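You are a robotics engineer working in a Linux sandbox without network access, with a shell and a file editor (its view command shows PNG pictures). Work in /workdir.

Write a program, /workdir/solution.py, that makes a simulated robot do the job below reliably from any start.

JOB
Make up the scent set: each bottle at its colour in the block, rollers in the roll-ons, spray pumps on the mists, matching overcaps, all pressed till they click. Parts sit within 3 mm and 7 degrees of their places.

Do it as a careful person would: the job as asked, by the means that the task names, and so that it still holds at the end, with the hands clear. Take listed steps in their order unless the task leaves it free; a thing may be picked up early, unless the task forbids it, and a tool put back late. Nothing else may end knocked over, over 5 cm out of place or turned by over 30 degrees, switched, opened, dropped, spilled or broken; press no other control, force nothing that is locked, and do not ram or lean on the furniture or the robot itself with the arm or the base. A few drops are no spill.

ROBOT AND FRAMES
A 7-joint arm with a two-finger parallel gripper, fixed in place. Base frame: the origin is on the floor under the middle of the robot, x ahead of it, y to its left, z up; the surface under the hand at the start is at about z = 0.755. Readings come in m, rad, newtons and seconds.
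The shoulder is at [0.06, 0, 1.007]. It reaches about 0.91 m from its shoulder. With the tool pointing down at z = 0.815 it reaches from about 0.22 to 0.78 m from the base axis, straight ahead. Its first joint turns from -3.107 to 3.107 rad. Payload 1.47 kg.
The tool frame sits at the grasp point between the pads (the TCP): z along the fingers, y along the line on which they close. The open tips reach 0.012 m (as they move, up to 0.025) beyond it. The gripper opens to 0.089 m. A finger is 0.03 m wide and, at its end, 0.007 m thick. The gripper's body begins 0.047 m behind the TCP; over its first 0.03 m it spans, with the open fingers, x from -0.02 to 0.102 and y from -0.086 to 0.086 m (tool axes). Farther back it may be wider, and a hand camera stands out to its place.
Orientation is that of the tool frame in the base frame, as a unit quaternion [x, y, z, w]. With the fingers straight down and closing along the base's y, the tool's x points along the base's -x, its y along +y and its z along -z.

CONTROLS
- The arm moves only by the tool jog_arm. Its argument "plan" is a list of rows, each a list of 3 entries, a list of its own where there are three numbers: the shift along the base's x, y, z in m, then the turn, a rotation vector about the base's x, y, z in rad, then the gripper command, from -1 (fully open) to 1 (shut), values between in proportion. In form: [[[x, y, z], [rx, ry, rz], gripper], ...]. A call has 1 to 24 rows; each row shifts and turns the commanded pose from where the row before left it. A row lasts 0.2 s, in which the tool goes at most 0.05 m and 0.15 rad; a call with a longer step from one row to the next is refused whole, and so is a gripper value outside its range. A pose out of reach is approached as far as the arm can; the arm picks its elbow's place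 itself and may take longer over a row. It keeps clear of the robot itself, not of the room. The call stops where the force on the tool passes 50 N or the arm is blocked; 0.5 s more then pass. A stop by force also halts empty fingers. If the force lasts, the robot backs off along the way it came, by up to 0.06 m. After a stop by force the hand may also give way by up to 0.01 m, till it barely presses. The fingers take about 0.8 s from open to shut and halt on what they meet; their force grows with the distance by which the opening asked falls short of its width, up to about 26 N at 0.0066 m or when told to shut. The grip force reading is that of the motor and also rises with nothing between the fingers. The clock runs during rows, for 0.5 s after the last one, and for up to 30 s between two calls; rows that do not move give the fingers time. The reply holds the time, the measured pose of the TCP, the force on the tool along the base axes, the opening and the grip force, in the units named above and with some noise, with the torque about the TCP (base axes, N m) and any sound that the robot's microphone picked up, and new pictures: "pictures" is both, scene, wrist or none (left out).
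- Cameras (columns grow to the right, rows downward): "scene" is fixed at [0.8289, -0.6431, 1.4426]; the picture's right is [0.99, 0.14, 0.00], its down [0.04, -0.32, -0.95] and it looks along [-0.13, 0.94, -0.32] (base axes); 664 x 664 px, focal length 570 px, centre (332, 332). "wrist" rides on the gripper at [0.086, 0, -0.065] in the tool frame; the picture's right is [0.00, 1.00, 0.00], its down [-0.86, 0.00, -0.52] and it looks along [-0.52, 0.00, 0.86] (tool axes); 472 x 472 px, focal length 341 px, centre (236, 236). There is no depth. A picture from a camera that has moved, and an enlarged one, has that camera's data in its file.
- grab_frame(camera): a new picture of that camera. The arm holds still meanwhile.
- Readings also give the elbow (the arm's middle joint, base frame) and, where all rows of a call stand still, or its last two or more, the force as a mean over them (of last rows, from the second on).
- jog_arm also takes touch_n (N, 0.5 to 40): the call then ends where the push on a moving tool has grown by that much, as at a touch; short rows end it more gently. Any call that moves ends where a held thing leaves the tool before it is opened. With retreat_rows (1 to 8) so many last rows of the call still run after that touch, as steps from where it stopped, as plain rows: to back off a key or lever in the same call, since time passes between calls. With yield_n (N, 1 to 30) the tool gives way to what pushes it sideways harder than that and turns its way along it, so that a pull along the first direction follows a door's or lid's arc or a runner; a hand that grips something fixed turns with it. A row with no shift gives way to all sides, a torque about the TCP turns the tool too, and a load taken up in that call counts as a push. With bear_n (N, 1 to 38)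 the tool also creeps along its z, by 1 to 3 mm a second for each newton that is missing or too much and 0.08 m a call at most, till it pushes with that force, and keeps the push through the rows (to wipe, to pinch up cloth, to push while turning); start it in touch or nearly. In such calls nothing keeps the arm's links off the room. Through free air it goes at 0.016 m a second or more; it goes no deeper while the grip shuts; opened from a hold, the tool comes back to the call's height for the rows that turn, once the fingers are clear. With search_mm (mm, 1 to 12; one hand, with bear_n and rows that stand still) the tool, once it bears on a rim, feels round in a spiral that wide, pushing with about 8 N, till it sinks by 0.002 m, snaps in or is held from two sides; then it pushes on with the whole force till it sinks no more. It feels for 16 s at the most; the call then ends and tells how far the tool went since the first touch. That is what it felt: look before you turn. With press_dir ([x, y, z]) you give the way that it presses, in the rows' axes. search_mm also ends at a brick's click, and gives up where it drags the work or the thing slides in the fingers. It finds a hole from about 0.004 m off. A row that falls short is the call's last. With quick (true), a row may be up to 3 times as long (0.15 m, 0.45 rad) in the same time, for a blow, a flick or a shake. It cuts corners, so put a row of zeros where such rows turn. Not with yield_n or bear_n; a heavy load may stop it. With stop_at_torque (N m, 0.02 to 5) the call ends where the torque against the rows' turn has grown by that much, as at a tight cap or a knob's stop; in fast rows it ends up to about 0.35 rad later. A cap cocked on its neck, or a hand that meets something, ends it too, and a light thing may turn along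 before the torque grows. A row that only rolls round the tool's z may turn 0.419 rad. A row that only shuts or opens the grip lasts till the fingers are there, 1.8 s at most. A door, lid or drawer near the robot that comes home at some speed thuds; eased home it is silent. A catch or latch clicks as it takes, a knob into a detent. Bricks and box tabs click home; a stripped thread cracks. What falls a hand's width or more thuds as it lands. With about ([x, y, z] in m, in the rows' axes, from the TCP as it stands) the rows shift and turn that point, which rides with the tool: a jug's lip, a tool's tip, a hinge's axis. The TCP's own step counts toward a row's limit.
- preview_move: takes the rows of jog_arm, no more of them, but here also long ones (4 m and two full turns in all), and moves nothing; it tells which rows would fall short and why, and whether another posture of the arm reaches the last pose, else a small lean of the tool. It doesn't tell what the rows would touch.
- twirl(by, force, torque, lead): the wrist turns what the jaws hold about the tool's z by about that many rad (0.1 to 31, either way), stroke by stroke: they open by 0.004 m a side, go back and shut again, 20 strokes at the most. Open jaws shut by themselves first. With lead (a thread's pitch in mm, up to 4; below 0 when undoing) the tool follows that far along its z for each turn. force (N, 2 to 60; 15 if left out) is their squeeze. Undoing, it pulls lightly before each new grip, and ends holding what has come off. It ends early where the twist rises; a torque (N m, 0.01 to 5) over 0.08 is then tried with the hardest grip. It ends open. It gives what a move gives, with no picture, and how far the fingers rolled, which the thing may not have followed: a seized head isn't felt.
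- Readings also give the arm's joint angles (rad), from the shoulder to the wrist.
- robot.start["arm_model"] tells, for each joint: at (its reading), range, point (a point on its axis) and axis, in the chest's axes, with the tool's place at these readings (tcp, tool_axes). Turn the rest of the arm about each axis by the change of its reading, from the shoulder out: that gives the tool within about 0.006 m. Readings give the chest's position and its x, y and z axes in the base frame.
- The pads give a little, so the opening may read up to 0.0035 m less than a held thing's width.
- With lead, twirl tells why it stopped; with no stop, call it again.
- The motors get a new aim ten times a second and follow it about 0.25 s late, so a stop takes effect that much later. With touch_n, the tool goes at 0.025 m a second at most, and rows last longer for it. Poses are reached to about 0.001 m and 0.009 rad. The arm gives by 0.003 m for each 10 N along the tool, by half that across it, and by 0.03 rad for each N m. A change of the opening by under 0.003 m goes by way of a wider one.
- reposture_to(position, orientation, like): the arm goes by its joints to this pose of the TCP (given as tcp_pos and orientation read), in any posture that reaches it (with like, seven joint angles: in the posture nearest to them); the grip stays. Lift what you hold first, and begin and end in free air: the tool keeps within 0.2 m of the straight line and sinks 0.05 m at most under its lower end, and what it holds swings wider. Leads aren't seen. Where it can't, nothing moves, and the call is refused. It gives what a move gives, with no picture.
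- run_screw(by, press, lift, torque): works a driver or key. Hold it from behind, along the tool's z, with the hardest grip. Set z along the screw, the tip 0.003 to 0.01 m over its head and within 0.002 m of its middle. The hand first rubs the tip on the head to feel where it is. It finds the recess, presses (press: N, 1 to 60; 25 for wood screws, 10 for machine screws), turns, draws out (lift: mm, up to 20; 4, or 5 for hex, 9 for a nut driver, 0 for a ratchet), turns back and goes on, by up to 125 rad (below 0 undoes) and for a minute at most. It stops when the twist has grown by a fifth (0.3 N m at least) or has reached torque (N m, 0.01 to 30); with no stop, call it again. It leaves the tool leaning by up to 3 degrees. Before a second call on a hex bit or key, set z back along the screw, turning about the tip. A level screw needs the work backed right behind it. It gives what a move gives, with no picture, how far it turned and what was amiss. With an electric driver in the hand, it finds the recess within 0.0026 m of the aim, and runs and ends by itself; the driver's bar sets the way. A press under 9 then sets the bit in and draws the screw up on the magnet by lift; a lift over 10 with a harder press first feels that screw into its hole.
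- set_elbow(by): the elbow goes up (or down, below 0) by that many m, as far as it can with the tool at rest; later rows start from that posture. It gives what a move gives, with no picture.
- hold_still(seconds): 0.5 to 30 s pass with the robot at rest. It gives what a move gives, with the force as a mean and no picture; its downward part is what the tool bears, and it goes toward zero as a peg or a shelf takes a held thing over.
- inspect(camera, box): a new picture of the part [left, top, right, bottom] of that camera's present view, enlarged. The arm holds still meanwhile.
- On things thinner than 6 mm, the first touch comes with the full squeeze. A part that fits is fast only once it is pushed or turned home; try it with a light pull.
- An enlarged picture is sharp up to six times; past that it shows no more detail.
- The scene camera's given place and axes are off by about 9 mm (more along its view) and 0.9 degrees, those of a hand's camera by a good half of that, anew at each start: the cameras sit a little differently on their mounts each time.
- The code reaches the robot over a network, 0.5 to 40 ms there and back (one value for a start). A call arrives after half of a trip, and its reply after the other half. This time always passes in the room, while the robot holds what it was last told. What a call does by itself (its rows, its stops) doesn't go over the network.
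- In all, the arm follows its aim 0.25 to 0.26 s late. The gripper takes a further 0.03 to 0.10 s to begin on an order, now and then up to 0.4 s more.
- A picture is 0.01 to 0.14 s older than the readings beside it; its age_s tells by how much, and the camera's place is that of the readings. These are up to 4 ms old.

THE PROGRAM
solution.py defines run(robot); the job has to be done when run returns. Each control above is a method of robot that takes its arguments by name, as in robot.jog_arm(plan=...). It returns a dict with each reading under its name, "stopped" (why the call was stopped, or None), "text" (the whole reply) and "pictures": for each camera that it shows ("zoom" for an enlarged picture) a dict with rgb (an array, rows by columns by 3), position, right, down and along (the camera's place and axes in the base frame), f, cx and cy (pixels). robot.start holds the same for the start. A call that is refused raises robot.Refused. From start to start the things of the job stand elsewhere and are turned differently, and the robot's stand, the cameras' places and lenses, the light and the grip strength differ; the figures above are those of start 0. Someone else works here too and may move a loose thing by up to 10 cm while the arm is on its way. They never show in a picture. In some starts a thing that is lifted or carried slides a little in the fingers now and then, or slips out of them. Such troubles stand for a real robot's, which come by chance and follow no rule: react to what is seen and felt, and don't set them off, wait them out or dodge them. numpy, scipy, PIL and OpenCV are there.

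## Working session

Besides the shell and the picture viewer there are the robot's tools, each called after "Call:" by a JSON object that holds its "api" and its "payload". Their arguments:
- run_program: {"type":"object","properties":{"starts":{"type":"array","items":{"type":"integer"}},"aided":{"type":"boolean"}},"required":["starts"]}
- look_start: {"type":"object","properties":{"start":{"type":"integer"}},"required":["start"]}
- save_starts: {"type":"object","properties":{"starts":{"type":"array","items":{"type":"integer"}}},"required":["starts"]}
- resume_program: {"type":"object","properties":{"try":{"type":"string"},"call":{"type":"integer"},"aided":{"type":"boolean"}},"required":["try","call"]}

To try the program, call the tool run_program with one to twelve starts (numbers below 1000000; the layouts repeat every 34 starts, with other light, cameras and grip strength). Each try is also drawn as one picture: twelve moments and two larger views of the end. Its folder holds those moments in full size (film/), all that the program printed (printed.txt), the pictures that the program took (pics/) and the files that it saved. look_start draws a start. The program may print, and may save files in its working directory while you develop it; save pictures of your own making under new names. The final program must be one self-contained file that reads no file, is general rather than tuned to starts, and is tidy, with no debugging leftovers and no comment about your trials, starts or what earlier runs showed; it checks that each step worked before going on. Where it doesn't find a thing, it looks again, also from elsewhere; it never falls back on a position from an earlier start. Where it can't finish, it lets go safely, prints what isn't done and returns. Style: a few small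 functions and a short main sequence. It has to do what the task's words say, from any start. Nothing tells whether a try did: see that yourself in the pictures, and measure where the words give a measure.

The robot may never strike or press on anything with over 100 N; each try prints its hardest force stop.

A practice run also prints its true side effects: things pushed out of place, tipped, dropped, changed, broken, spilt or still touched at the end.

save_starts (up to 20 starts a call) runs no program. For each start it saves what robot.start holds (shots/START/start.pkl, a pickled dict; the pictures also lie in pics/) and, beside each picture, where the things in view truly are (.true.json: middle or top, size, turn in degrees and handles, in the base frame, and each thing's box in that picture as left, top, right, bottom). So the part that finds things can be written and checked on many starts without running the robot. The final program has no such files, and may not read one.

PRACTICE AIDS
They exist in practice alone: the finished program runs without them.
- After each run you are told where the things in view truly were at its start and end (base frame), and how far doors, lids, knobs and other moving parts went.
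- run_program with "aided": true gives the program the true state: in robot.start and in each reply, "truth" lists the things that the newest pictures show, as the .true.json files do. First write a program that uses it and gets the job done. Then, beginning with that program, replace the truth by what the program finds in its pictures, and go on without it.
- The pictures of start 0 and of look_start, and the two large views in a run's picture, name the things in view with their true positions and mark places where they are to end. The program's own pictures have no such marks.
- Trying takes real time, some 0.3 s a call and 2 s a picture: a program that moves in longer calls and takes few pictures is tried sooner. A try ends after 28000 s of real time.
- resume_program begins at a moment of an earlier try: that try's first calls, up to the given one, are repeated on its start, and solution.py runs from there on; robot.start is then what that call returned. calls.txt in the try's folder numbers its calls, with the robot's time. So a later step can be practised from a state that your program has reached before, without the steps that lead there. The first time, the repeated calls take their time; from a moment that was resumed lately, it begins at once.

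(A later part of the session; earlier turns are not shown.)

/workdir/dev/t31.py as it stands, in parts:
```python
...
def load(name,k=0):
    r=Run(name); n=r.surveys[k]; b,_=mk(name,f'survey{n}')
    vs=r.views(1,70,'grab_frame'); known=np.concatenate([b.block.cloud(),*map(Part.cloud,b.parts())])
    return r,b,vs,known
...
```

```bash
cd /workdir; sed -n 470,930p dev/sol.py
```

```text
        along, across = (MM * heading(self.yaw + angle) for angle in (0, np.pi / 2))
        for colour in self.order:
            corner = self.place(colour) - 27 * along - 10 * across
            seen = view.resample(likeness(blur(view.image(), 0.7), colour), corner, along, across, (55, 21)) > 0.4
            if seen.sum() > 200 and seen.sum() < seen[3:-3, 3:-3].sum() + 10:
                return True
        return False


def patches(view, level):
    """The view, colour and middle pixel of each colour patch that is seen whole."""
    image = blur(view.image(), 0.7)
    for colour in COLOURS:
        mask = (likeness(image, colour) > 0.4).astype(np.uint8)
        for contour in cv2.findContours(mask, cv2.RETR_EXTERNAL, cv2.CHAIN_APPROX_NONE)[0]:
            if len(contour) > 60 and 0 < contour.min() and contour.max() < len(mask) - 1:
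                middle, sides, _ = cv2.minAreaRect((view.on_level(contour[:, 0], level)[:, :2] / MM).astype(np.float32))
                if 41 < max(sides) < 50 and 8 < min(sides) < 14:
                    yield view, colour, view.project(np.append(np.array(middle) * MM, level))


def guess_block(sightings, level):
    """A first pose of the block and the order of its colours, with the holes on the darker side."""
    places = {colour: [view.on_level(pixel, level) for view, seen, pixel in sightings if seen == colour]
              for colour in COLOURS}
    if not all(places.values()):
        raise Setback("the block was not found")
    places = {colour: np.median(points, 0) for colour, points in places.items()}
    middle = np.mean(list(places.values()), 0)
    along = np.linalg.svd(np.array(list(places.values())) - middle)[2][0]
    order = sorted(places, key=lambda colour: places[colour] @ along)
    block = Block(middle, np.arctan2(along[1], along[0]), order)
    label = np.nanmedian([block.label(view) for view, _, _ in sightings], 0)
    if np.nanmedian(label[98:110]) > np.nanmedian(label[50:62]):
        return Block(middle, block.yaw + np.pi, order[::-1])
    return block


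def fit_block(block, sightings, lens=None):
    """Fits the block to its patches; with a lens, also its height and the camera's mounting."""
    def misses(x):
        block.origin[:2], block.yaw = x[:2], x[2]
        if lens:
            block.origin[2], lens.eye, lens.twist = x[3], eye + x[4:7], turn(x[7:])
        return np.concatenate([view.project(block.place(colour)) - pixel for view, colour, pixel in sightings] + [30 * x[4:]])
    x, eye = np.r_[block.origin[:2], block.yaw, [block.origin[2]] + [0] * 6 if lens else []], lens and lens.eye
    x = least_squares(misses, x, loss="soft_l1", x_scale=MM).x
    x = least_squares(misses, x, loss="cauchy", f_scale=0.7, x_scale=MM).x
    return np.median(abs(misses(x)))


def read_mists(block, views):
    """The two colours with the shorter word under their patch: MIST rather than ROLL-ON."""
    words = np.nanmedian([block.label(view) for view in views], 0)[46:62].reshape(16, 5, 100)
    ink = 1 - np.nanmin(words, 0) / np.nanpercentile(words, 90, axis=(0, 2))[:, None]
    ends = ink[:, 9:15].mean(1) + ink[:, -15:-9].mean(1)
    return tuple(block.order[index] for index in np.argsort(ends)[:2])


# ---------------------------------------------------------------- maps of the bench

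def cells(points, cell=CELL):
    """Column and row of points in a map."""
    return ((points[..., :2] - MAP_CORNER) / cell).round().astype(int).clip(0, round(MAP_SIZE / cell) - 1)


def overlay(views, images, level, cell=CELL):
    """Sum, sum of squares and count of the images as they fall on a level. Zero pixels do not count."""
    sums = np.zeros((3, *[round(MAP_SIZE / cell)] * 2), np.float32)
    for view, image in zip(views, images):
        corners = cells(view.on_level(list(product((0, len(image)), repeat=2)), level), cell)
        low, high = corners.min(0), corners.max(0) + 1
        tile = view.resample(image, np.append(MAP_CORNER + low * cell, level), *np.eye(3)[:2] * cell, high - low)
        for total, term in zip(sums, (tile, tile * tile, tile != 0)):
            total[low[1]:high[1], low[0]:high[0]] += term
    return sums


def places(mask, levels, cell=CELL):
    """The points of a map's chosen cells, at one level or at a level for each cell."""
    return np.c_[MAP_CORNER + cell * np.argwhere(mask)[:, ::-1], np.broadcast_to(levels, mask.shape)[mask]]


def average(views, measure, levels, known, cell=CELL):
    """For each level, a map of the views' mean of a measure, leaving out what the known points hide."""
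    images = [(measure(blur(view.image(), 0.6)) + 1e-3) * view.background(known) for view in views]
    for level in levels:
        total, _, count = overlay(views, images, level, cell)
        yield total / (count + 0.3)


def likely_spots(views, table, colour, known):
    """Places where white parts or parts of a colour may be, the likeliest first."""
    cell, levels, found = 3 * MM, table + np.array([13, 22, 32, 43, 75]) * MM, []
    measure = white_blobs if colour is None else lambda image: likeness(image, colour)
    for level, votes in zip(levels, average(views, measure, levels, known, cell)):
        votes = blur(votes, 1.3) - 0.7 * blur(votes, 8)
        peaks = (votes == cv2.dilate(votes, disc(3))) & (votes > 0.06)
        found += zip(votes[peaks], places(peaks, level, cell))
    spots = []
    for _, spot in sorted(found, key=lambda item: -item[0])[:300]:
        if not spots or apart(spot, np.array(spots)).min() > 0.018:
            spots.append(spot)
    return spots


def height_map(views, table, known):
    """Heights over the table of all that is not known: where the views' fine details coincide.

    Details that match at a low level are taken out before the high levels are tried.
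    """
    details = []
    for view in views:
        grey = np.log(view.image() + 0.15).mean(2)
        details.append(np.tanh((blur(grey, 0.6) - blur(grey, 1.9)) / 0.05) * view.background(known))
    heights, best = 0.0, 0.05
    for height in np.r_[0:66:3, 66:126:4]:
        if height == 36:
            matched = places(best > 0.25, table + heights)
            details = [detail * view.background(matched, 1) for view, detail in zip(views, details)]
        total, squares, count = overlay(views, details, table + height * MM)
        shared = blur((total * total - squares) / np.maximum(count * (count - 1), 1), 1.3)
        match = shared / (blur(squares / np.maximum(count, 1), 1.3) + 0.05) - 0.7 / np.sqrt(count + 0.1)
        heights, best = np.where(match > best, height * MM, heights), np.maximum(best, match)
    heights = cv2.medianBlur(np.where(heights > BOARD_TOP + 4 * MM, heights, 0).astype(np.float32), 3)
    _, labels, sizes, _ = cv2.connectedComponentsWithStats((heights > 0).astype(np.uint8))
    heights[sizes[labels, cv2.CC_STAT_AREA] < 20] = 0
    return heights


def woodwork(views, table, known):
    """Heights of the flat boards and of the smaller rack, which is taken to be full of clear glass bottles."""
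    wood, = average(views, lambda image: likeness(image, WOOD), [table + BOARD_TOP], known)
    wood = cv2.morphologyEx((wood > 0.5).astype(np.uint8), cv2.MORPH_CLOSE, disc(4))
    rack = np.zeros_like(wood)
    for contour in cv2.findContours(wood, cv2.RETR_EXTERNAL, cv2.CHAIN_APPROX_SIMPLE)[0]:
        if 0.012 < cv2.contourArea(cv2.convexHull(contour)) * CELL ** 2 < 0.023:
            cv2.fillConvexPoly(rack, cv2.convexHull(contour), 1)
    boards = cv2.morphologyEx(wood, cv2.MORPH_CLOSE, disc(8))
    return np.max([BOARD_TOP * boards, RACK_TOP * rack, GLASS_TOP * cv2.erode(rack, disc(8))], 0).astype(np.float32)


def bare_table(views, table, known):
    """The cells in which the views show plain, bright table top."""
    def plainness(image):
        slope = np.hypot(*gradients(blur(image[..., 1], 1)))
        return likeness(image, None) * ramp(slope, 0.03, 0.01) * ramp(image[..., 1], 0.5, 0.85)
    plain, = average(views, plainness, [table], known)
    return cv2.morphologyEx((plain > 0.55).astype(np.uint8), cv2.MORPH_CLOSE, disc(2)) > 0


def raised(heights, table, block, parts):
    """A height map with the block and the parts put in."""
    tops = np.zeros_like(heights)
    for cloud in map(Part.cloud, parts):
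        np.maximum.at(tops, tuple(cells(cloud).T[::-1]), cloud[:, 2] - table)
    solid = cv2.fillConvexPoly(np.zeros_like(heights), cells(block.outline(2 * MM)), BLOCK_TOP)
    return np.max([heights, solid, cv2.dilate(tops, disc(2))], 0)


class Obstacles:
    """The heights round a place, shrunk and grown by several margins, to judge how clear the hand is."""
    MARGINS, WEIGHTS = (-2, 0, 2, 4, 7), np.array([4, 2, 0.9, 0.4, 0.2])

    def __init__(self, heights, table, place):
        self.low, high = cells(place - 0.25), cells(place + 0.25)
        near = heights[self.low[1]:high[1], self.low[0]:high[0]] + np.float32(table)
        self.layers = np.dstack([(cv2.erode if margin < 0 else cv2.dilate)(near, disc(abs(margin)))
                                 for margin in self.MARGINS])

    def cost(self, points):
        column, row = np.moveaxis((cells(points) - self.low).clip(0, np.array(self.layers.shape[1::-1]) - 1), -1, 0)
        overlap = (self.layers[row, column] - points[..., 2:]).max(-2)
        return ramp(overlap, -1.5 * MM, 0.5 * MM) @ self.WEIGHTS + 40 * overlap[..., 0].clip(0, None)


# ---------------------------------------------------------------- the arm

class Arm:
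    """The arm's kinematics, for many poses at once."""

    def __init__(self, start):
        model, chest = start["arm_model"], np.array(start["chest position"])
        self.zero, self.limits = np.array(model["at"]), np.array(model["range"]) + [0.1, -0.1]
        self.pivots, self.hinges = np.array(model["point"]) + chest, unit(model["axis"])
        self.tcp, self.tool_axes = np.array(model["tcp"]) + chest, np.array(model["tool_axes"]).T
        self.shoulder = self.pivots[0]

    def forward(self, joints):
        axes, shift, pivots, hinges = np.tile(np.eye(3), (len(joints), 1, 1)), 0, [], []
        for pivot, hinge, angles in zip(self.pivots, self.hinges, (joints - self.zero).T):
            pivots.append(axes @ pivot + shift)
            hinges.append(axes @ hinge)
            axes = axes @ turn(np.outer(angles, hinge))
            shift = pivots[-1] - axes @ pivot
        return axes @ self.tcp + shift, axes @ self.tool_axes, np.stack(pivots, 1), np.stack(hinges, 1)

    def solve(self, positions, axes):
        """Joint angles with the elbow up for each pose, and whether the pose is well within reach."""
        wrists = positions - 0.2 * axes[:, :, 2] - self.shoulder
        rest = np.tile([0, 0.4, 0, 1.4, 0, 0.9, 0], (len(positions), 1))
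        rest[:, 0] = np.arctan2(wrists[:, 1], wrists[:, 0])
        joints = rest.copy()
        for step in range(40):
            tcp, reached, pivots, hinges = self.forward(joints)
            fingers = reached[:, :, 2]
            slopes = np.dstack([np.cross(hinges, tcp[:, None] - pivots), np.cross(hinges, fingers[:, None]) / 4])[:, :6]
            pull = (rest - joints)[:, :6] * [0, 0, 0.15, 0, 0.1, 0] * (step < 32)
            miss = np.c_[positions - tcp, (axes[:, :, 2] - fingers) / 4] - np.einsum("nji,nj->ni", slopes, pull)
            damped = np.linalg.solve(slopes.swapaxes(1, 2) @ slopes + 2e-4 * np.eye(6), miss[..., None])
            change = pull + (slopes @ damped)[..., 0]
            change *= 0.35 / np.maximum(abs(change).max(1, keepdims=True), 0.35)
            joints[:, :6] = (joints[:, :6] + change).clip(*self.limits[:6].T)
        joints[:, 6] = np.arctan2(*(np.sum(axes[:, :, 0] * reached[:, :, index], 1) for index in (1, 0)))
        span = np.linalg.norm(pivots[:, 5] - self.shoulder, axis=1)
        within = (np.linalg.norm(miss, axis=1) < 2 * MM) & (abs(joints[:, 6]) < self.limits[6, 1] - 0.1)
        return joints, within & (0.24 < span) & (span < 0.642)

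    def outward(self, point):
        return unit((point - self.shoulder) * [1, 1, 0])


@cache
def hand_points(opening):
    """Points on the outside of the fingers, the gripper's body and the camera, in the tool frame."""
    pad = [(x, 25) for x in range(-15, 16, 5)] + list(product((-15, 15), (19, 12, 4, -5, -14)))
    finger = [(x, y, z) for x, z in pad for y in (0, 7)] + list(product((-8, 0, 8), [13], (17, 5)))
    finger += [(side * x, y, z) for side in (-1, 1) for x, y, z in ((14, 18, -22), (6, 28, -28), (6, 39, -37), (6, 50, -46))]
    fingers = [(x, side * (opening / MM / 2 + y), z) for x, y, z in finger for side in (-1, 1)]
    body = [(side * x, y, z) for side in (-1, 1) for x, z in ((22, -45), (38, -90), (44, -150)) for y in range(-52, 53, 13)]
    boxes = list(product((-57, 77, 110), (-22, 0, 22), (-64, -85, -105)))
    return np.array(fingers + body + boxes) * MM


def way_in(axes):
    """The direction nearest to straight up in which the pads slide past a part."""
    return unit(UP - axes[2, 1] * axes[:, 1])


def lifted(position, axes, level, held=None):
    """The position, raised till the hand and what it holds are wholly over a level."""
    points = hand_points(OPEN) if held is None else np.r_[hand_points(OPEN), held.cloud()]
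    lift = level - position[..., 2] - (axes[..., 2, :] @ points.T).min(-1)
    return position + np.multiply.outer(np.maximum(lift, 0), UP)


class Hand:
    """Moves the tool and takes the wrist camera's pictures."""

    def __init__(self, robot):
        self.robot, self.state, self.arm = robot, robot.start, Arm(robot.start)
        self.opening, self.held, self.gripped, self.held_width, self.clicked = OPEN, None, None, 0.0, False
        picture = robot.start["pictures"]["wrist"]
        self.table, self.lens = 0.755, Lens(self.axes.T @ (picture["position"] - self.position), np.eye(3), np.ones(3))
        self.camera = {**picture, "axes": self.axes.T @ frame(picture["along"], picture["right"])}

    @property
    def position(self):
        return np.array(self.state["tcp_pos"])

    @property
    def axes(self):
        return Rotation.from_quat(self.state["orientation"]).as_matrix()

    def call(self, control, **arguments):
        try:
            self.state = control(**arguments)
        except self.robot.Refused as refusal:
            raise Refusal(f"a move was refused: {refusal}")
        self.clicked |= "snap" in str(self.state.get("heard"))
        if self.held and self.state["gripper_width"] < max(self.held_width - 4 * MM, 0.6 * MM):
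            self.held = None
            raise Loss("the part slipped out of the fingers")
        return self.state

    def jog(self, rows, **options):
        plan = [[list(map(float, shift)), list(map(float, rotvec)), 1 - 2 * self.opening / OPEN] for shift, rotvec in rows]
        return self.call(self.robot.jog_arm, plan=plan, **options)

    def move(self, position, axes=None, step=0.025, **options):
        """Goes in a straight line and returns how far the tool stays from the goal."""
        shift = position - self.position
        rotvec = np.zeros(3) if axes is None else Rotation.from_matrix(axes @ self.axes.T).as_rotvec()
        count = int(max(np.linalg.norm(shift) / step, np.linalg.norm(rotvec) / 0.12)) + 1
        self.jog([(shift / count, rotvec / count)] * count, **options)
        return np.linalg.norm(position - self.position)

    def feel(self, position, axes=None, force=3):
        """Moves slowly, stops at a touch and tells whether the tool got there."""
        miss = self.move(position, axes, touch_n=force)
        if miss > 1.5 * MM and not self.state["stopped"]:
            miss = self.move(position, axes, touch_n=force)
        return miss < (3 if self.state["stopped"] else 5) * MM

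    def grip(self, opening):
        self.opening, self.held = min(opening, OPEN), None
        return self.jog([STILL])["gripper_width"]

    def press(self, force, **options):
        self.jog([STILL] * 7, bear_n=force, press_dir=[0, 0, -1], **options)

    def take(self, held):
        """Notes a part that the pads have just centred between them, and draws it out of its place."""
        axis = np.sign(held.axis) * Y if abs(held.axis[1]) > 0.5 else unit(held.axis * (X + UP))
        self.held = self.gripped = replace(held, middle=held.middle * (X + UP), axis=axis)
        self.held_width = self.state["gripper_width"]
        self.move(self.position + 0.025 * way_in(self.axes), step=0.008)

    def let_go(self, width):
        """Opens a little and slides off a part of that width."""
        self.grip(max(width, self.state["gripper_width"] - PLAY) + 2 * PLAY)
        self.move(self.position + 0.025 * way_in(self.axes), step=0.008)
        self.clear()

    def clear(self):
        self.rise(TRAVEL)
        if self.opening < OPEN and not self.held:
            self.grip(OPEN)

    def aloft(self, position, axes, height):
        """The nearest position in reach that is so high over the table, and the joint angles for it."""
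        position = lifted(position, axes, self.table + height, self.held)
        positions = position - np.outer(np.linspace(0, 0.24, 13), self.arm.outward(position))
        joints, within = self.arm.solve(positions, np.tile(axes, (len(positions), 1, 1)))
        return positions[within.argmax()], joints[within.argmax()]

    def rise(self, height):
        """Goes straight up clear of everything near, then on to a height over the table."""
        if lifted(self.position, self.axes, self.table + height - 5 * MM, self.held)[2] > self.position[2]:
            hover, aloft = self.hover(self.position, self.axes), self.aloft(self.position, self.axes, height)[0]
            if apart(hover, aloft) > MM:
                self.move(hover)
            self.move(aloft)

    def hover(self, position, axes):
        return lifted(position, axes, self.table + HOVER, self.held)

    def swing(self, position, axes, joints):
        self.call(self.robot.reposture_to, position=position.tolist(), like=joints.tolist(),
                  orientation=Rotation.from_matrix(axes).as_quat().tolist())

    def glide(self, position, axes, joints):
        """Goes gently in a straight line, turning the tool the way that leads to these joint angles."""
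        start = np.array(self.state["joint angles"])
        count = int(max(np.linalg.norm(joints - start) / 0.08, np.linalg.norm(position - self.position) / 0.025)) + 2
        turns = self.arm.forward(np.linspace(start, joints, count))[1]
        turns[0], turns[-1] = self.axes, axes
        shifts = np.diff(self.hover(np.linspace(self.position, position, count), turns), axis=0)
        rows = list(zip(shifts, Rotation.from_matrix(turns[1:] @ turns[:-1].swapaxes(1, 2)).as_rotvec()))
        for first in range(0, len(rows), 24):
            if self.jog(rows[first:first + 24])["stopped"]:
                return

    def travel(self, position, axes):
        """Goes over a place: low and gently with a part, else by the joints. If one way fails, the other is tried."""
        for way, height in [(self.glide, HOVER), (self.swing, TRAVEL)][::1 if self.held else -1]:
            self.rise(height)
            goal, joints = self.aloft(position, axes, height)
            with suppress(Refusal):
                way(goal, axes, joints)
            if np.linalg.norm(self.position - goal) < 0.012 and np.trace(self.axes.T @ axes) > 2.99:
                return
        raise Setback("the arm did not get to its goal")

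    def stop_at(self, position, axes):
        """Travels and lets the arm come to rest for a picture."""
        self.travel(position, axes)
        self.call(self.robot.hold_still, seconds=0.5)

    def go_over(self, position, axes):
        self.travel(position, axes)
        self.move(self.hover(position, axes), axes, step=0.015)

    def look(self):
        return View(self.robot.grab_frame(camera="wrist")["pictures"]["wrist"], self.position, self.axes, self.lens)

    def station(self, eye, bearing, pitch=0.0):
        """Takes a picture from a place, looking down and pitched towards the bearing."""
        along = bearing * np.sin(pitch) - UP * np.cos(pitch)
        axes = frame(along, np.cross(bearing, UP)) @ self.camera["axes"].T
        self.stop_at(eye - axes @ self.lens.eye, axes)
        return self.look()

    def close_up(self, spot, half):
        """An enlarged picture of a spot, or of the part of the view that is nearest to it."""
        ray = self.camera["axes"].T @ (self.axes.T @ (spot - self.position) - self.lens.eye)
        size, scale = len(self.camera["rgb"]), self.camera["f"] / max(ray[2], 0.03)
        reach = min(scale * half, size / 2)
        pixel = (scale * ray[:2] + size / 2).clip(reach, size - reach)
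        reply = self.robot.inspect(camera="wrist", box=np.r_[pixel - reach, pixel + reach].tolist())
        return View(reply["pictures"]["zoom"], self.position, self.axes, self.lens)

    def look_round(self, spot, sides=3):
        """Close-ups of a spot from several sides, with the tool leaning as little as the reach allows."""
        leans, outward = np.linspace(0, 0.75, 6)[:, None], self.arm.outward(spot)
        for roll in np.linspace(1, -1, sides) * np.copysign(0.85 + sides / 4, self.state["joint angles"][6]):
            axes = frame(outward * np.sin(leans) - UP * np.cos(leans), outward) @ turn(roll * UP)
            positions = spot + 0.035 * axes[:, :, 0] - axes[:, :, 2] * (self.table + 0.18 - spot[2]) / np.cos(leans)
            within = self.arm.solve(positions, axes)[1]
            choice = within.argmax() if within.any() else -1
            self.stop_at(positions[choice], axes[choice])
            yield self.close_up(spot, 0.07)

    def carried(self):
        """The held part in the base frame."""
        return self.held.moved(self.position, self.axes)

    def check_hold(self, least):
        """Looks whether a part that is held by its sides has slid so far since the grip, and takes its new place."""
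        self.held = self.gripped
        if abs(self.held.axis[1]) < 0.5:
            part = fit_held(self.close_up(self.carried().middle, 0.05), self.carried(), self.axes[:, 1], least)
            self.held = part.seen_from(self.position, self.axes)

    def sees(self, part, least):
        """Whether a part is in its place, by a look from where the hand is or else from all round."""
        return (fit_in_place([self.close_up(part.middle, 0.05)], part) > least
                or fit_in_place(list(self.look_round(part.middle)), part) > least)


# ---------------------------------------------------------------- what is on the bench

class Bench:
    """The block, the loose parts, the jobs that are done and the heights of all else.

    A job is a shape and the colour of the place in the block at which it belongs.
    """

    def __init__(self, hand):
        self.hand, self.block, self.loose, self.mishaps = hand, None, [], []
        self.jobs, self.done, self.tries = [], [], Counter()
        self.heights = self.bare = None
        self.known_table, self.stale = [], True

    def seat(self, shape, colour):
        """A part as it is to end."""
        middle = self.block.place(colour, HOLE_OFFSET) + (shape.seat + shape.length / 2 - BLOCK_TOP) * UP
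        return Part(shape, None if shape in (ROLLER, PUMP) else colour, middle, UP)

    def parts(self):
        return self.loose + [self.seat(*job) for job in self.done]

    def next_jobs(self):
        """The jobs of the earliest step that can still be tried and whose host is in place."""
        left = [job for job in self.jobs if job not in self.done]
        ready = [job for job in left if self.tries[job] < TRIES and job == next(j for j in left if j[1] == job[1])]
        return [job for job in ready if job[0].name == ready[0][0].name]

    def missing(self, colour):
        """The shapes of which more parts of a colour are needed than are known."""
        needed = Counter(job[0] for job in self.jobs if job not in self.done and self.seat(*job).colour == colour)
        return needed - Counter(part.shape for part in self.loose if part.colour == colour)

    def obstacles(self, place, without=None):
        parts = [part for part in self.parts() if without is None or apart(part.middle, without.middle) > 2 * MM]
        return Obstacles(raised(self.heights, self.hand.table, self.block, parts), self.hand.table, place)

    def sweep(self):
        """Pictures of the whole bench, from slightly different places each time."""
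        hand, views, offset = self.hand, [], RNG.uniform(-4, 4)
        for radius, first, last, count, pitch in RINGS:
```

```bash
cd /workdir; sed -n 930,1349p dev/sol.py
```

```text
        for radius, first, last, count, pitch in RINGS:
            for bearing in heading(np.radians(np.linspace(first, last, count) + offset)):
                eye = np.append((hand.arm.shoulder + radius * bearing)[:2], hand.table + 0.33)
                views.append(hand.station(eye, bearing, pitch))
        return views

    def calibrate(self, views):
        """Finds the white balance, the block, the camera's mounting and, from the label, the jobs."""
        hand, level = self.hand, self.hand.table + BLOCK_TOP
        pixels = np.concatenate([view.rgb[::8, ::8].reshape(-1, 3) for view in views])
        order = np.argsort(pixels.mean(1))
        hand.lens.white = pixels[order[int(0.7 * len(order)):int(0.95 * len(order))]].mean(0)
        dark = np.median([view.rgb[..., 1] for view in views], 0) < 0.35 * hand.lens.white[1]
        hand.lens.fingers = cv2.dilate(dark.astype(np.uint8), disc(6)) > 0
        block = guess_block([patch for view in views for patch in patches(view, level)], level)
        for angle in (1.9, -1.9):
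            bearing = turn(angle * UP) @ hand.arm.outward(block.origin)
            views = views + [hand.station(block.origin + 0.13 * bearing + 0.27 * UP, bearing, -0.45)]
        sightings = [patch for view in views for patch in patches(view, level)]
        if fit_block(block, sightings, hand.lens) > 0.6:
            raise Loss("the pictures of the block do not agree")
        mists = read_mists(block, {view for view, _, _ in sightings})
        hand.table, self.block = block.origin[2] - BLOCK_TOP, block
        self.jobs = [(BOTTLE, colour) for colour in block.order]
        self.jobs += [(ROLLER, colour) for colour in block.order if colour not in mists]
        self.jobs += [(PUMP, colour) for colour in mists]
        self.jobs += [(MIST_CAP if colour in mists else ROLL_ON_CAP, colour) for colour in block.order]

    def locate_block(self):
        """Measures the block anew by its patches, and looks from higher up if they are not in view."""
        height = 0.27
        for _ in range(4):
            block, across = self.block, heading(self.block.yaw + np.pi / 2)
            side = np.copysign(1, across @ self.hand.arm.outward(block.origin))
            view = self.hand.station(block.point(0, -0.045) + height * UP, side * across, 0.16 * side - 0.28)
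            sightings, fitted = list(patches(view, block.origin[2])), replace(block, origin=block.origin.copy())
            if len(sightings) < 3 or fit_block(fitted, sightings) > 1.2:
                height = 0.38
                continue
            self.block = fitted
            if height < 0.3 and apart(fitted.outline(), block.outline()).max() < 0.02:
                return
            height = 0.27
        raise Loss("the block is not where it was")

    def shows(self, job):
        """Whether a part is seen in its seat, if need be after the block has been measured anew."""
        if self.hand.sees(self.seat(*job), SEATED_SCORE):
            return True
        self.locate_block()
        return self.hand.sees(self.seat(*job), SEATED_SCORE)

    def inspect(self, spot, colour, sides=3):
        """The missing part of a colour that best fits close-ups of a spot."""
        views, fits = list(self.hand.look_round(spot, sides)), []
        for _ in range(2):
            for shape in self.missing(colour):
                fits += fit_resting(views, spot, self.hand.table, shape, colour)
            part = max(fits, key=lambda part: part.score)
            if not DOUBTFUL_SCORE < part.score < SURE_SCORE:
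                break
            spot = part.middle
        return right_way_up(views, part) if part.shape.name == "overcap" else part

    def wants(self, part, least):
        """Whether a fit is good enough, new and of a shape that is missing."""
        known = any(np.linalg.norm(part.middle - other.middle) < 0.012 for other in self.parts())
        return part.score > least and part.shape in self.missing(part.colour) and not known

    def find(self, spots, colour):
        """Notes the missing parts of a colour at these spots. Doubtful fits get a second, longer look."""
        doubts = []
        for spot in spots:
            if self.missing(colour) and not any(part.covers(spot, 0.006) for part in self.parts()):
                part = self.inspect(spot, colour)
                (self.loose if self.wants(part, LEAST_SCORE) else doubts).append(part)
        doubts = [part for part in best_first(doubts) if self.wants(part, DOUBTFUL_SCORE)]
        for part in best_first(self.inspect(part.middle, colour, 6) for part in doubts[:4]):
            if self.wants(part, LEAST_SCORE - 0.05):
                self.loose.append(part)

    def search(self, views, colour):
        """Drops the parts of a colour that the views no longer show, and finds those that are missing."""
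        spots = likely_spots(views, self.hand.table, colour, self.block.cloud(-22, 8, 0))
        spots = [spot for spot in spots if 0.29 < apart(spot, self.hand.arm.shoulder) < 0.88
                 and self.hand.arm.outward(spot) @ heading(np.pi / 4) > 0.5]
        def shown(part):
            return any(part.covers(spot, 0.01) for spot in spots)
        self.loose = [part for part in self.loose if part.colour != colour or shown(part)]
        stack = [self.seat(*job) for job in self.done if job[1] == colour]
        if stack and not shown(stack[0]) and not self.hand.sees(stack[-1], SEATED_SCORE):
            self.done = [job for job in self.done if job[1] != colour]
        self.find(spots[:10 if colour else 18], colour)

    def survey(self):
        """Looks over the whole bench, measures the parts that are still needed and maps the rest."""
        views = self.sweep()
        if self.block:
            self.refind_block(views)
        else:
            self.calibrate(views)
        for colour in [*COLOURS, None]:
            self.search(views, colour)
        self.chart(views)
        self.stale = False

    def chart(self, views):
        """Maps all but the block and the parts. A standing pump hides the post that it stands in."""
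        table, known = self.hand.table, np.concatenate([self.block.cloud(), *map(Part.cloud, self.parts())])
        self.heights = np.maximum(height_map(views, table, known), woodwork(views, table, known))
        cv2.fillConvexPoly(self.heights, cells(self.block.outline(6 * MM)), 0)
        for part in self.loose:
            if part.shape is PUMP and part.axis[2] > 0.95:
                cv2.circle(self.heights, cells(part.middle), 6, part.middle[2] + 9 * MM - table, -1)
        self.bare = bare_table(views, table, known)
        self.known_table += [*self.block.outline(0.04), *(part.middle for part in self.loose)]

    def refind_block(self, views):
        sightings = [patch for view in views for patch in patches(view, self.block.origin[2])]
        if len(sightings) > 10:
            fit_block(self.block, sightings)
        self.locate_block()

    def free_spot(self):
        """A place on the bare table, between things known to be on it, with room all round."""
        free = (raised(self.heights, self.hand.table, self.block, self.parts()) < 2 * MM) & self.bare
        room = cv2.distanceTransform(free.astype(np.uint8), cv2.DIST_L2, 5) * CELL
        amid = cv2.fillConvexPoly(np.zeros(free.shape, np.uint8), cv2.convexHull(cells(np.array(self.known_table))), 1) > 0
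        spots = places(amid, self.hand.table)
        merit = np.minimum(room[amid], 0.06) - 0.15 * abs(apart(spots, self.hand.arm.shoulder) - 0.47)
        return spots[merit.argmax()]


# ---------------------------------------------------------------- choosing grasps

def side_grips(shape, angle):
    """Grips across a shape whose axis leans by an angle in the plane of the pads.

    Each is a row of the part's middle and axis in the tool frame, its width, the length of the
    line on which the pads touch it, and whether they stay clear of its host when it is seated.
    """
    x, z = np.meshgrid(*[np.arange(-64, 65) * MM] * 2)
    axis = np.array([np.sin(angle), 0, -np.cos(angle)])
    height, across = shape.length / 2 + x * axis[0] + z * axis[2], z * axis[0] - x * axis[2]
    over_table = height + shape.seat
    host = np.where(over_table < BLOCK_TOP + 3 * MM, 1, BOTTLE.radius(over_table - HOLE_FLOOR) * (shape is not BOTTLE))
    width, host_width = (cv2.dilate(np.sqrt(np.maximum(radius ** 2 - across ** 2, 0)), np.ones((41, 33)))
                         for radius in (shape.radius(height), host))
    middles = np.dstack([-x, 0 * x, PAD_MIDDLE - z])
    usable = middles[..., 2] - shape.depth(axis) > -12 * MM
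    usable[1::2, ::2] = usable[::2, 1::2] = False
    for low, high, radius in zip(shape.heights, shape.heights[1:], shape.radii):
        if high - low > 5 * MM and abs(shape.radius(high - MM) - radius) < 0.1 * MM:
            line = ramp(abs(across), MM, 0) * ((low < height) & (height < high))
            touch = [cv2.boxFilter(line, -1, size, normalize=False) * MM for size in ((29, 39), (25, 33), (17, 27))]
            fits = usable & (width < radius + 0.2 * MM) & (touch[int(radius < 3 * MM)] > 4 * MM)
            seatable = (host_width < radius - 0.5 * MM) & (radius == shape.radii.max()) & (abs(angle) < 1.06)
            yield from np.c_[middles[fits], np.tile([*axis, 2 * radius], (fits.sum(), 1)),
                             np.mean(touch, 0)[fits], seatable[fits]]


@cache
def grips(shape):
    """The columns of all grips of a shape. Short parts can also be held by their ends."""
    rows = [row for angle in np.radians(np.arange(-150, 151, 7.5)) for row in side_grips(shape, angle)]
    if shape.length < 40 * MM:
        rows += [(x * MM, 0, z * MM, 0, 1, 0, shape.length, 4 * MM, 0) for x, z in product(range(-12, 13, 3), range(14, 23))]
    rows = np.array(rows)
    return rows[:, :3], rows[:, 3:6], rows[:, 6], rows[:, 7], rows[:, 8] > 0


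def grip_costs(shape, detour):
    """How poor each grip is. detour is the cost of having to lay the part down and grip it anew."""
    middles, axes, widths, touches, seatable = grips(shape)
    slant = np.arccos(-axes[:, 2])
    costs = 1.5 * ramp(touches, 13 * MM, 2 * MM) + 5 * np.linalg.norm(middles - 0.01 * UP, axis=1)
    costs += 0.6 * ramp(widths, 2 * shape.radii.max(), 0)
    return costs + np.where(seatable, 0.65 * slant ** 2, detour + 0.7 * np.sin(2 * slant) ** 2)


def turn_costs(bench, part, axes):
    """How poor each way to turn the tool at a part is: far from upright, out of reach or tried in vain."""
    leans = np.arccos(np.clip(-axes[..., 2, 2], -1, 1))
    costs, allowed = np.where(leans < 1.06, 0.65 * leans ** 2, np.inf), leans < 1.06
    costs[allowed] += reach_cost(bench.hand, part.middle - 0.015 * axes[allowed][:, :, 2], axes[allowed])
    for place, tried in bench.mishaps:
        costs += 1.5 * ramp(abs((axes * tried).sum(-2)).min(-1), 0.8, 1) * part.covers(place, 0.02)
    return costs


def clash(obstacles, positions, axes, widths):
    """The cost of the hand's nearness to obstacles at each pose, with the fingers round such widths."""
    points = hand_points(0) + np.multiply.outer(widths + 2 * PLAY, hand_points(1) - hand_points(0))
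    return obstacles.cost(positions[:, None] + points @ axes.swapaxes(1, 2))


def reach_cost(hand, positions, axes, held=None):
    """Endless where a pose or the hover over it is out of reach, else slight for a rolled wrist."""
    hovers = lifted(positions, axes, hand.table + HOVER, held)
    joints, within = hand.arm.solve(np.r_[positions, hovers], np.r_[axes, axes])
    return np.where(within.reshape(2, -1).all(0), 0.03 * abs(joints[:len(axes), 6]), np.inf)


def placings(hand, held, width, middle, upright, obstacles):
    """Costs, positions and axes that bring a held part to a place, standing or lying, at each heading."""
    base = frame(UP, X) @ frame(held.axis, Y).T if upright else frame(X, UP) @ frame(held.axis, -UP).T
    axes = turn(np.outer(SPINS, UP)) @ base
    positions = middle - axes @ held.middle
    return reach_cost(hand, positions, axes, held) + clash(obstacles, positions, axes, width), positions, axes


def shortlist(bench, part, detour, obstacles):
    """The cheapest grip for each turn of the tool, as (cost, number of the grip, tool axes), best first."""
    middles, held_axes, widths, _, seatable = grips(part.shape)
    held_axes, kinds = np.unique(held_axes, axis=0, return_inverse=True)
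    rolls = frame(part.axis, np.cross(part.axis, UP + 1e-3 * X)) @ turn(np.outer(SPINS, UP))
    axes = rolls @ frame(held_axes, Y + 1e-6 * X).swapaxes(1, 2)[:, None]
    costs = (grip_costs(part.shape, detour)[:, None] + turn_costs(bench, part, axes)[kinds]).ravel()
    order, found = np.argsort(costs)[:np.isfinite(costs).sum()], {}
    for batch in (order[first:first + 2000] for first in range(0, len(order), 2000)):
        if found and costs[batch[0]] > min(found.values())[0] + 0.3:
            break
        rows, spins = np.divmod(batch, len(SPINS))
        poses = axes[kinds[rows], spins]
        positions = part.middle - np.einsum("nij,nj->ni", poses, middles[rows])
        clear = (positions[:, 2:] + poses[:, 2] @ PAD_TIPS.T).min(1) > bench.hand.table + MM
        totals = costs[batch][clear] + clash(obstacles, positions[clear], poses[clear], widths[rows[clear]])
        for total, row, spin in zip(totals, rows[clear], spins[clear]):
            key = kinds[row], spin, seatable[row]
            found[key] = min(found.get(key, (np.inf,)), (total, row, spin))
    return [(total, row, axes[kinds[row], spin]) for total, row, spin in sorted(found.values())]


@dataclass
class Grasp:
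    cost: float
    position: np.ndarray = None
    axes: np.ndarray = None
    width: float = 0.0
    seatable: bool = False


def choose_grasp(bench, part, seat, detour):
    """The grasp that is best at the part, on the way in and, if it can go straight there, at its seat."""
    middles, held_axes, widths, _, seatable = grips(part.shape)
    at_part, at_seat, best = bench.obstacles(part.middle, part), bench.obstacles(seat.middle, seat), Grasp(np.inf)
    for cost, row, axes in shortlist(bench, part, detour, at_part)[:40]:
        if cost < best.cost:
            held, position = replace(part, middle=middles[row], axis=held_axes[row]), part.middle - axes @ middles[row]
            cost += reach_cost(bench.hand, position[None], axes[None], held)[0]
            cost += 0.5 * clash(at_part, (position + 0.02 * way_in(axes))[None], axes[None], widths[row])[0]
            if seatable[row]:
                cost += placings(bench.hand, held, widths[row], seat.middle, True, at_seat)[0].min()
            if cost < best.cost:
                best = Grasp(cost, position, axes, widths[row], seatable[row])
    if best.position is None:
        raise Setback(f"no grasp of the {part.shape.name} is in reach")
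    return best


# ---------------------------------------------------------------- the job

def measure_again(bench, part):
    """Replaces a part by what a close look at its place shows."""
    if part in bench.loose:
        bench.loose.remove(part)
    for sides, least in ((3, LEAST_SCORE), (6, LEAST_SCORE - 0.05)):
        again = bench.inspect(part.middle, part.colour, sides)
        if again.shape is part.shape and bench.wants(again, least):
            bench.loose.append(again)
            return again
        if again.score < DOUBTFUL_SCORE - 0.05:
            break
    raise Loss(f"the {part.shape.name} is no longer where it was")


def pick(bench, part, grasp):
    """Checks that the part is still there, grips it and draws it clear."""
    hand, approach = bench.hand, grasp.position + 0.025 * way_in(grasp.axes)
    hand.go_over(approach, grasp.axes)
    if fit_in_place([hand.close_up(part.middle, 0.05)], part) < 0.7 * part.score:
        again = measure_again(bench, part)
        if np.linalg.norm(again.middle - part.middle) > 1.5 * MM or again.axis @ part.axis < 0.99:
            raise (Loss if apart(again.middle, part.middle) > 0.02 else Setback)(f"the {part.shape.name} has moved")
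        part = again
        hand.go_over(approach, grasp.axes)
    hand.grip(grasp.width + 2 * PLAY)
    level = abs(grasp.axes[2, 1]) < 0.05
    arrived = (level or hand.feel(approach, grasp.axes)) and hand.feel(grasp.position, grasp.axes)
    held = part.seen_from(hand.position, hand.axes)
    if not arrived or abs(hand.grip(0) - grasp.width + 0.5 * MM) > 2 * MM:
        bench.mishaps.append((part.middle, grasp.axes))
        hand.let_go(grasp.width)
        measure_again(bench, part)
        raise Setback("the fingers did not close on the part" if arrived else "the fingers met something on the way")
    bench.loose.remove(part)
    hand.take(held)


def lay_down(bench):
    """Puts the held part on a free spot, turned so that it is easy to grip again, and measures it there."""
    hand = bench.hand
    hand.rise(HOVER)
    hand.check_hold(6 * MM)
    held = hand.held
    upright = held.axis[2] < -0.8 and held.shape is not PUMP
    for _ in range(3):
        spot = bench.free_spot()
        middle, obstacles = spot + held.shape.depth(UP if upright else X) * UP, bench.obstacles(spot)
        costs, positions, axes = placings(hand, held, hand.held_width, middle, upright, obstacles)
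        if not upright:
            slanted = (replace(held, middle=0.035 * UP, axis=unit([side, 0, -1])) for side in (-1, 1))
            costs += np.min([placings(hand, next_hold, 0.025, middle, False, obstacles)[0] for next_hold in slanted], 0)
        hand.go_over(positions[costs.argmin()], axes[costs.argmin()])
        if not hand.feel(positions[costs.argmin()] - 0.012 * UP):
            part = hand.carried()
            hand.let_go(hand.held_width)
            measure_again(bench, part)
            return
        bench.bare &= cv2.circle(np.ones_like(bench.bare, np.uint8), cells(spot), 25, 0, -1) > 0
    raise Setback("no place to lay the part down was found")


def bring(bench, job):
    """Carries the held part over its seat."""
    hand, seat = bench.hand, bench.seat(*job)
    costs, positions, axes = placings(hand, hand.held, hand.held_width, seat.middle, True, bench.obstacles(seat.middle, seat))
    hand.go_over(positions[costs.argmin()], axes[costs.argmin()])


def insert(hand, seat):
    """Lowers the held part into its host and presses it home. Returns whether it is there.

    The part may sit some millimetres higher or lower in the fingers than it is thought to.
    """
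    depth, axes = seat.shape.entry - seat.shape.seat, Rotation.align_vectors(UP, hand.carried().axis)[0].as_matrix() @ hand.axes
    position, hand.clicked = seat.middle - axes @ hand.held.middle, False
    def short_by(low, high):
        return not hand.clicked and low < hand.position[2] - position[2] < high
    outside = min(0.6 * depth, 10 * MM), depth + 10 * MM
    hand.feel(position + (depth + 7 * MM) * UP, axes)
    for force in (3, 8, 8):
        if short_by(*outside):
            hand.feel(position - 7 * MM * UP, axes, force)
    if short_by(*outside):
        hand.press(8 if seat.shape is BOTTLE else 18, search_mm=4)
    if seat.shape is BOTTLE:
        return short_by(-6 * MM, 10 * MM)
    for force in (18, 30):
        if short_by(-6 * MM, 10 * MM):
            hand.press(force)
    return hand.clicked or short_by(-6 * MM, 3 * MM)


def fit_part(bench, job):
    """Seats the held part and lets go of it, checking by depth, click and a look that it is home."""
    hand, shape = bench.hand, job[0]
    for least_slide in (6 * MM, 2 * MM, np.inf):
        bring(bench, job)
        if not bench.block.unmoved(hand.look()):
            bench.locate_block()
            bring(bench, job)
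        hand.check_hold(least_slide)
        if insert(hand, bench.seat(*job)):
            part, clicked = hand.carried(), hand.clicked
            hand.let_go(hand.held_width)
            if (clicked or shape is BOTTLE) and bench.shows(job):
                bench.done.append(job)
                return
            bench.loose.append(replace(part, score=LEAST_SCORE))
            raise Setback(f"the {shape.name} did not go home")
        bench.locate_block()
    raise Setback(f"the {shape.name} did not go in")


def do_one(bench, jobs):
    """Does one of the jobs, with the part that has been tried least and lies highest."""
    pairs = [(part, job) for part, job in product(bench.loose, jobs) if part.shape is job[0] and part.colour in (None, job[1])]
    if not pairs:
        bench.tries.update(jobs * 3)
        raise Loss(f"no {jobs[0][0].name} was found")
    def trouble(pair):
        return sum(pair[0].covers(place, 0.02) for place, _ in bench.mishaps), -pair[0].middle[2], bench.tries[pair[1]]
    part, job = min(pairs, key=trouble)
    bench.tries[job] += 1
    bench.locate_block()
    grasp = choose_grasp(bench, part, bench.seat(*job), 1.5 + 1.5 * bench.tries[job])
    pick(bench, part, grasp)
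    if grasp.seatable:
        fit_part(bench, job)


def report(bench):
    if not bench.jobs:
        print("Not done: the block was not found.")
    for shape, colour in bench.jobs:
        if (shape, colour) not in bench.done:
            print(f"Not done: the {shape.name} at the {colour} place.")


def run(robot):
    hand = Hand(robot)
    bench = Bench(hand)
    for _ in range(70):
        try:
            if hand.held:
                lay_down(bench)
            elif hand.state["clock"] > TIME_LIMIT or bench.jobs and not bench.next_jobs():
                break
            elif bench.stale:
                hand.clear()
                bench.survey()
            else:
                do_one(bench, bench.next_jobs())
        except Setback as setback:
            print(f"Setback: {setback}.")
            bench.stale |= isinstance(setback, Loss)
    with suppress(Setback):
        hand.clear()
    report(bench)
```

```bash
cd /workdir; cat dev/wrap.py; cat dev/lg.py
```

```text
"""dev wrapper: logs calls and fits"""
import sys,time,pickle,traceback,os,shutil,numpy as np
sys.path.insert(0,'/workdir/dev')
import sol
from sol import *
np.set_printoptions(precision=1,suppress=True,linewidth=200)
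CALLS=[]; ST={'truth':{}, 'clock':0}
LOG=None; T0=time.time(); SIM_LIMIT=1500; REAL_LIMIT=3000
class Guard(BaseException): pass
def log(*a):
    print(f'[{len(CALLS)} {ST["clock"]:.0f}s]',*a,file=LOG,flush=True)
def slim(r):
    r=dict(r)
    if r.get('pictures'): r['pictures']={k:{a:b for a,b in p.items() if a!='rgb'} for k,p in r['pictures'].items()}
    return r
class Proxy:
    def __init__(s,robot):
        s._r=robot; s.start=robot.start; s.Refused=robot.Refused
    def __getattr__(s,name):
        f=getattr(s._r,name)
        def call(**kw):
            if ST['clock']>SIM_LIMIT or time.time()-T0>REAL_LIMIT or os.path.exists('/workdir/STOP'): raise Guard()
            try: r=f(**kw)
            except s.Refused as e:
                CALLS.append((name,kw,{'refused':str(e)})); log('REFUSED',name,str(e)[:150]); raise
            CALLS.append((name,kw,slim(r))); ST['clock']=r.get('clock',ST['clock'])
            if r.get('truth'): ST['truth']=r['truth']
            if r.get('heard') or kw.get('bear_n') or (r.get('stopped') and name!='inspect'):
                log('  ',name,{k:v for k,v in kw.items() if k in('touch_n','bear_n','search_mm')},'heard',r.get('heard'),'|',(r.get('stopped') or '')[14:60].replace('the force on the tool changed by as much as','touch'),'| F',np.array(r['ft_force']),'z %.1f'%(r['tcp_pos'][2]*1e3))
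            return r
        return call
def near(p):
    t=ST['truth']
    if not t: return ''
    o=min(t,key=lambda o:np.linalg.norm(np.array(o['centre'])-p)); d=(p-np.array(o['centre']))*1e3
    return f"~{o['name']} d{d} tilt {o['tilt']}" if np.linalg.norm(d)<40 else '~none'
def desc(p): return f"{p.shape.name[:6]} {p.colour} {p.middle*1e3} ax {np.degrees(np.arccos(np.clip(p.axis[2],-1,1))):.0f} sc {p.score:.2f}"
def patch(owner,name,after):
    f=getattr(owner,name)
    def g(*a,**k):
        t=time.process_time(); r=f(*a,**k)
        if name=='fit_resting': r=list(r)
        after(r,time.process_time()-t,*a); return r
    setattr(owner,name,g)
def setup():
    def ins(p,t,b,spot,c,sides=3):
        log('fit' if b.wants(p,.6 if sides==3 else .55) else 'rej',spot*1e3,'->',desc(p),sides,near(p.middle))
    patch(sol.Bench,'inspect',ins)
    patch(sol,'right_way_up',lambda r,t,v,p:r is p or log(' flipped'))
    patch(sol,'fit_in_place',lambda r,t,v,p:log(' inplace%d %.2f'%(len(v),r),desc(p),near(p.middle)))
    patch(sol,'fit_held',lambda r,t,v,p,c,l:log(' held' if r is p else ' SLID',desc(r),'shift',(r.middle-p.middle)*1e3,'ang %.1f'%np.degrees(np.linalg.norm(r.axis-p.axis)),near(r.middle)))
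    def g(r,t,b,p,*a):
        h=p.seen_from(r.position,r.axes); ax=r.axes.clip(-1,1)
        log('GRASP',desc(p),'cost %.2f'%r.cost,'direct' if r.seatable else 'RESTAGE','w',round(r.width*1e3),'tilt %.0f'%np.degrees(np.arccos(-ax[2,2])),'roll %.0f'%np.degrees(np.arcsin(ax[2,1])),'a %.0f'%np.degrees(np.arctan2(h.axis[0],-h.axis[2])),h.middle*1e3,'t %.1f'%t)
        if r.cost>3: pickle.dump((b.block,b.hand.table,b.heights,b.bare,b.loose,b.done,p,r),open(f'plan{len(CALLS)}.pkl','wb'))
    patch(sol,'choose_grasp',g)
    def sv(r,t,b):
        log('SURVEY cpu %.0f'%t,'table %.1f'%(b.hand.table*1e3),len(b.loose),'loose; missing',[(c,s.name) for c in [*COLOURS,None] for s in b.missing(c)])
        pickle.dump((b.block,b.hand.table,b.heights,b.bare,b.loose,b.done,b.hand.lens),open(f'survey{len(CALLS)}.pkl','wb'))
    patch(sol.Bench,'survey',sv)
    patch(sol.Bench,'locate_block',lambda r,t,b:log(' block',b.block.origin*1e3,'%.2f'%np.degrees(b.block.yaw)))
    patch(sol,'insert',lambda r,t,h,seat:log(' INSERT',seat.shape.name,r,'off',(h.carried().middle-seat.middle)*1e3,h.clicked))
    patch(sol.Block,'unmoved',lambda r,t,*a:r or log(' unconfirmed'))
    patch(sol.Hand,'glide',lambda r,t,h,p,a,j:(np.linalg.norm(h.position-p)>.005 or np.trace(h.axes.T@a)<2.997) and log(' GLIDE MISS',(h.position-p)*1e3,np.trace(h.axes.T@a),np.array(h.state['joint angles']),j))
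    patch(sol,'pick',lambda r,t,b,*a:log(' picked w %.1f'%(b.hand.held_width*1e3)))
    patch(sol,'lay_down',lambda r,t,b,*a:log(' LAID DOWN'))
    init=Setback.__init__
    def sb(self,m): init(self,m); log('SETBACK',m)
    Setback.__init__=sb
def run(robot):
    global LOG
    LOG=open('log.txt','w'); setup(); shutil.copy('/workdir/dev/sol.py','sol_used.py')
    pickle.dump(slim(robot.start),open('start.pkl','wb'))
    try: sol.run(Proxy(robot))
    except Guard: print('GUARD stop'); log('GUARD')
    except Exception: traceback.print_exc(file=sys.stdout); traceback.print_exc(file=LOG)
    finally:
        log('END cpu %.0f real %.0f'%(time.process_time(),time.time()-T0)); pickle.dump(CALLS,open('calls.pkl','wb'))
"""lg.py run_start [from to]: compact log; without a range only the abnormal cycles"""
import sys,re
def short(l):
    l=l.rstrip().replace('the force on the tool changed by as much a','T').replace('jog_arm ','').replace(' heard None','').replace('shift [0. 0. 0.] ang 0.0 ','').replace(' scent','').replace(' None','').replace(' ball plug','').replace("'touch_n': ",'t').replace("'bear_n': ",'b').replace('the fingers ','').replace('reposture_to it found no way there; nothing moved','').replace('it sank and bears again, or is held from t','sank')
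    l=re.sub(r' +',' ',l); l=re.sub(r'\[(\d+) \d+s\]',r'\1',l); return l.replace('[ ','[')
L=[short(l) for l in open(f'/workdir/runs/{sys.argv[1]}/log.txt')]
num=lambda l:int(l.split()[0]) if l.split()[0].isdigit() else 0
if len(sys.argv)>3:
    for l in L:
        if int(sys.argv[2])<=num(l)<=int(sys.argv[3]): print(l)
else:
    cyc=[[]]
    for l in L:
        if ' GRASP' in l: cyc.append([])
        cyc[-1].append(l)
    for c in cyc:
        if any(k in l for l in c for k in ('SETBACK','REFUSED','Traceback')):
            for l in c:
                if not re.match(r'\d+ (block|picked|rej|inplace1 0\.[6-9])',l) and 'SETBACK a move was' not in l and not (c is cyc[0] and ' fit ' in l): print(l)
```

```bash
cd /workdir/dev; cat > t57.py <<'E'
import pickle,glob,numpy as np
np.set_printoptions(precision=2,suppress=True,linewidth=200)
for d in sorted(glob.glob('/workdir/runs/01[34]_*')):
    C=pickle.load(open(d+'/calls.pkl','rb'))
    J=np.array([c[2]['joint angles'] for c in C if 'joint angles' in c[2]])
    ref=sum('refused' in c[2] for c in C)
    print(d[-12:],len(C),'ref',ref,'j6 min %.2f n<.3 %d'%(J[:,5].min(),(J[:,5]<.3).sum()),'j5',J[:,4].min().round(2),J[:,4].max().round(2),'j7',J[:,6].min().round(2),J[:,6].max().round(2),'j3',J[:,2].min().round(2),J[:,2].max().round(2), 'clock %.0f'%C[-1][2]['clock'])
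E
OMP_NUM_THREADS=1 python t57.py; python lg.py 014_start69 | head -60
```

```text
521 GRASP spray [138. 507.2 764.8] ax 90 sc 0.89 cost 1.92 direct w 19 tilt 60 roll -0 a -30 [-1. -0. 34.5] t 0.5
522 REFUSED 
535 GLIDE MISS [-56.3 -5.9 1.8] 2.7746219576037854 [1.1 1.1 0.5 0.6 2.7 -1.6 -2.7] [1. 0.9 0. 0.8 0.1 1.9 0.3]
537 REFUSED 
537 SETBACK the arm did not get to its goal
538 held spray [273.3 479.1 901.9] ax 26 sc 0.89 ~spray pump d[1.3 1.1 -0.1] tilt 25
543 {t3} | 5: T | F [-0.4 -0.2 3.4] z 783.2
556 fit [137.8 508.1 764.7] -> spray [136.2 507.8 764.5] ax 90 sc 0.89 3 ~spray pump d[0.2 -0.2 0.5] tilt 90
556 LAID DOWNTraceback (most recent call last):
  File "/workdir/dev/t57.py", line 7, in <module>
    print(d[-12:],len(C),'ref',ref,'j6 min %.2f n<.3 %d'%(J[:,5].min(),(J[:,5]<.3).sum()),'j5',J[:,4].min().round(2),J[:,4].max().round(2),'j7',J[:,6].min().round(2),J[:,6].max().round(2),'j3',J[:,2].min().round(2),J[:,2].max().round(2), 'clock %.0f'%C[-1][2]['clock'])
                                                                                                                                                                                                                                                           ~~~~~~~~^^^^^^^^^
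KeyError: 'clock'
```

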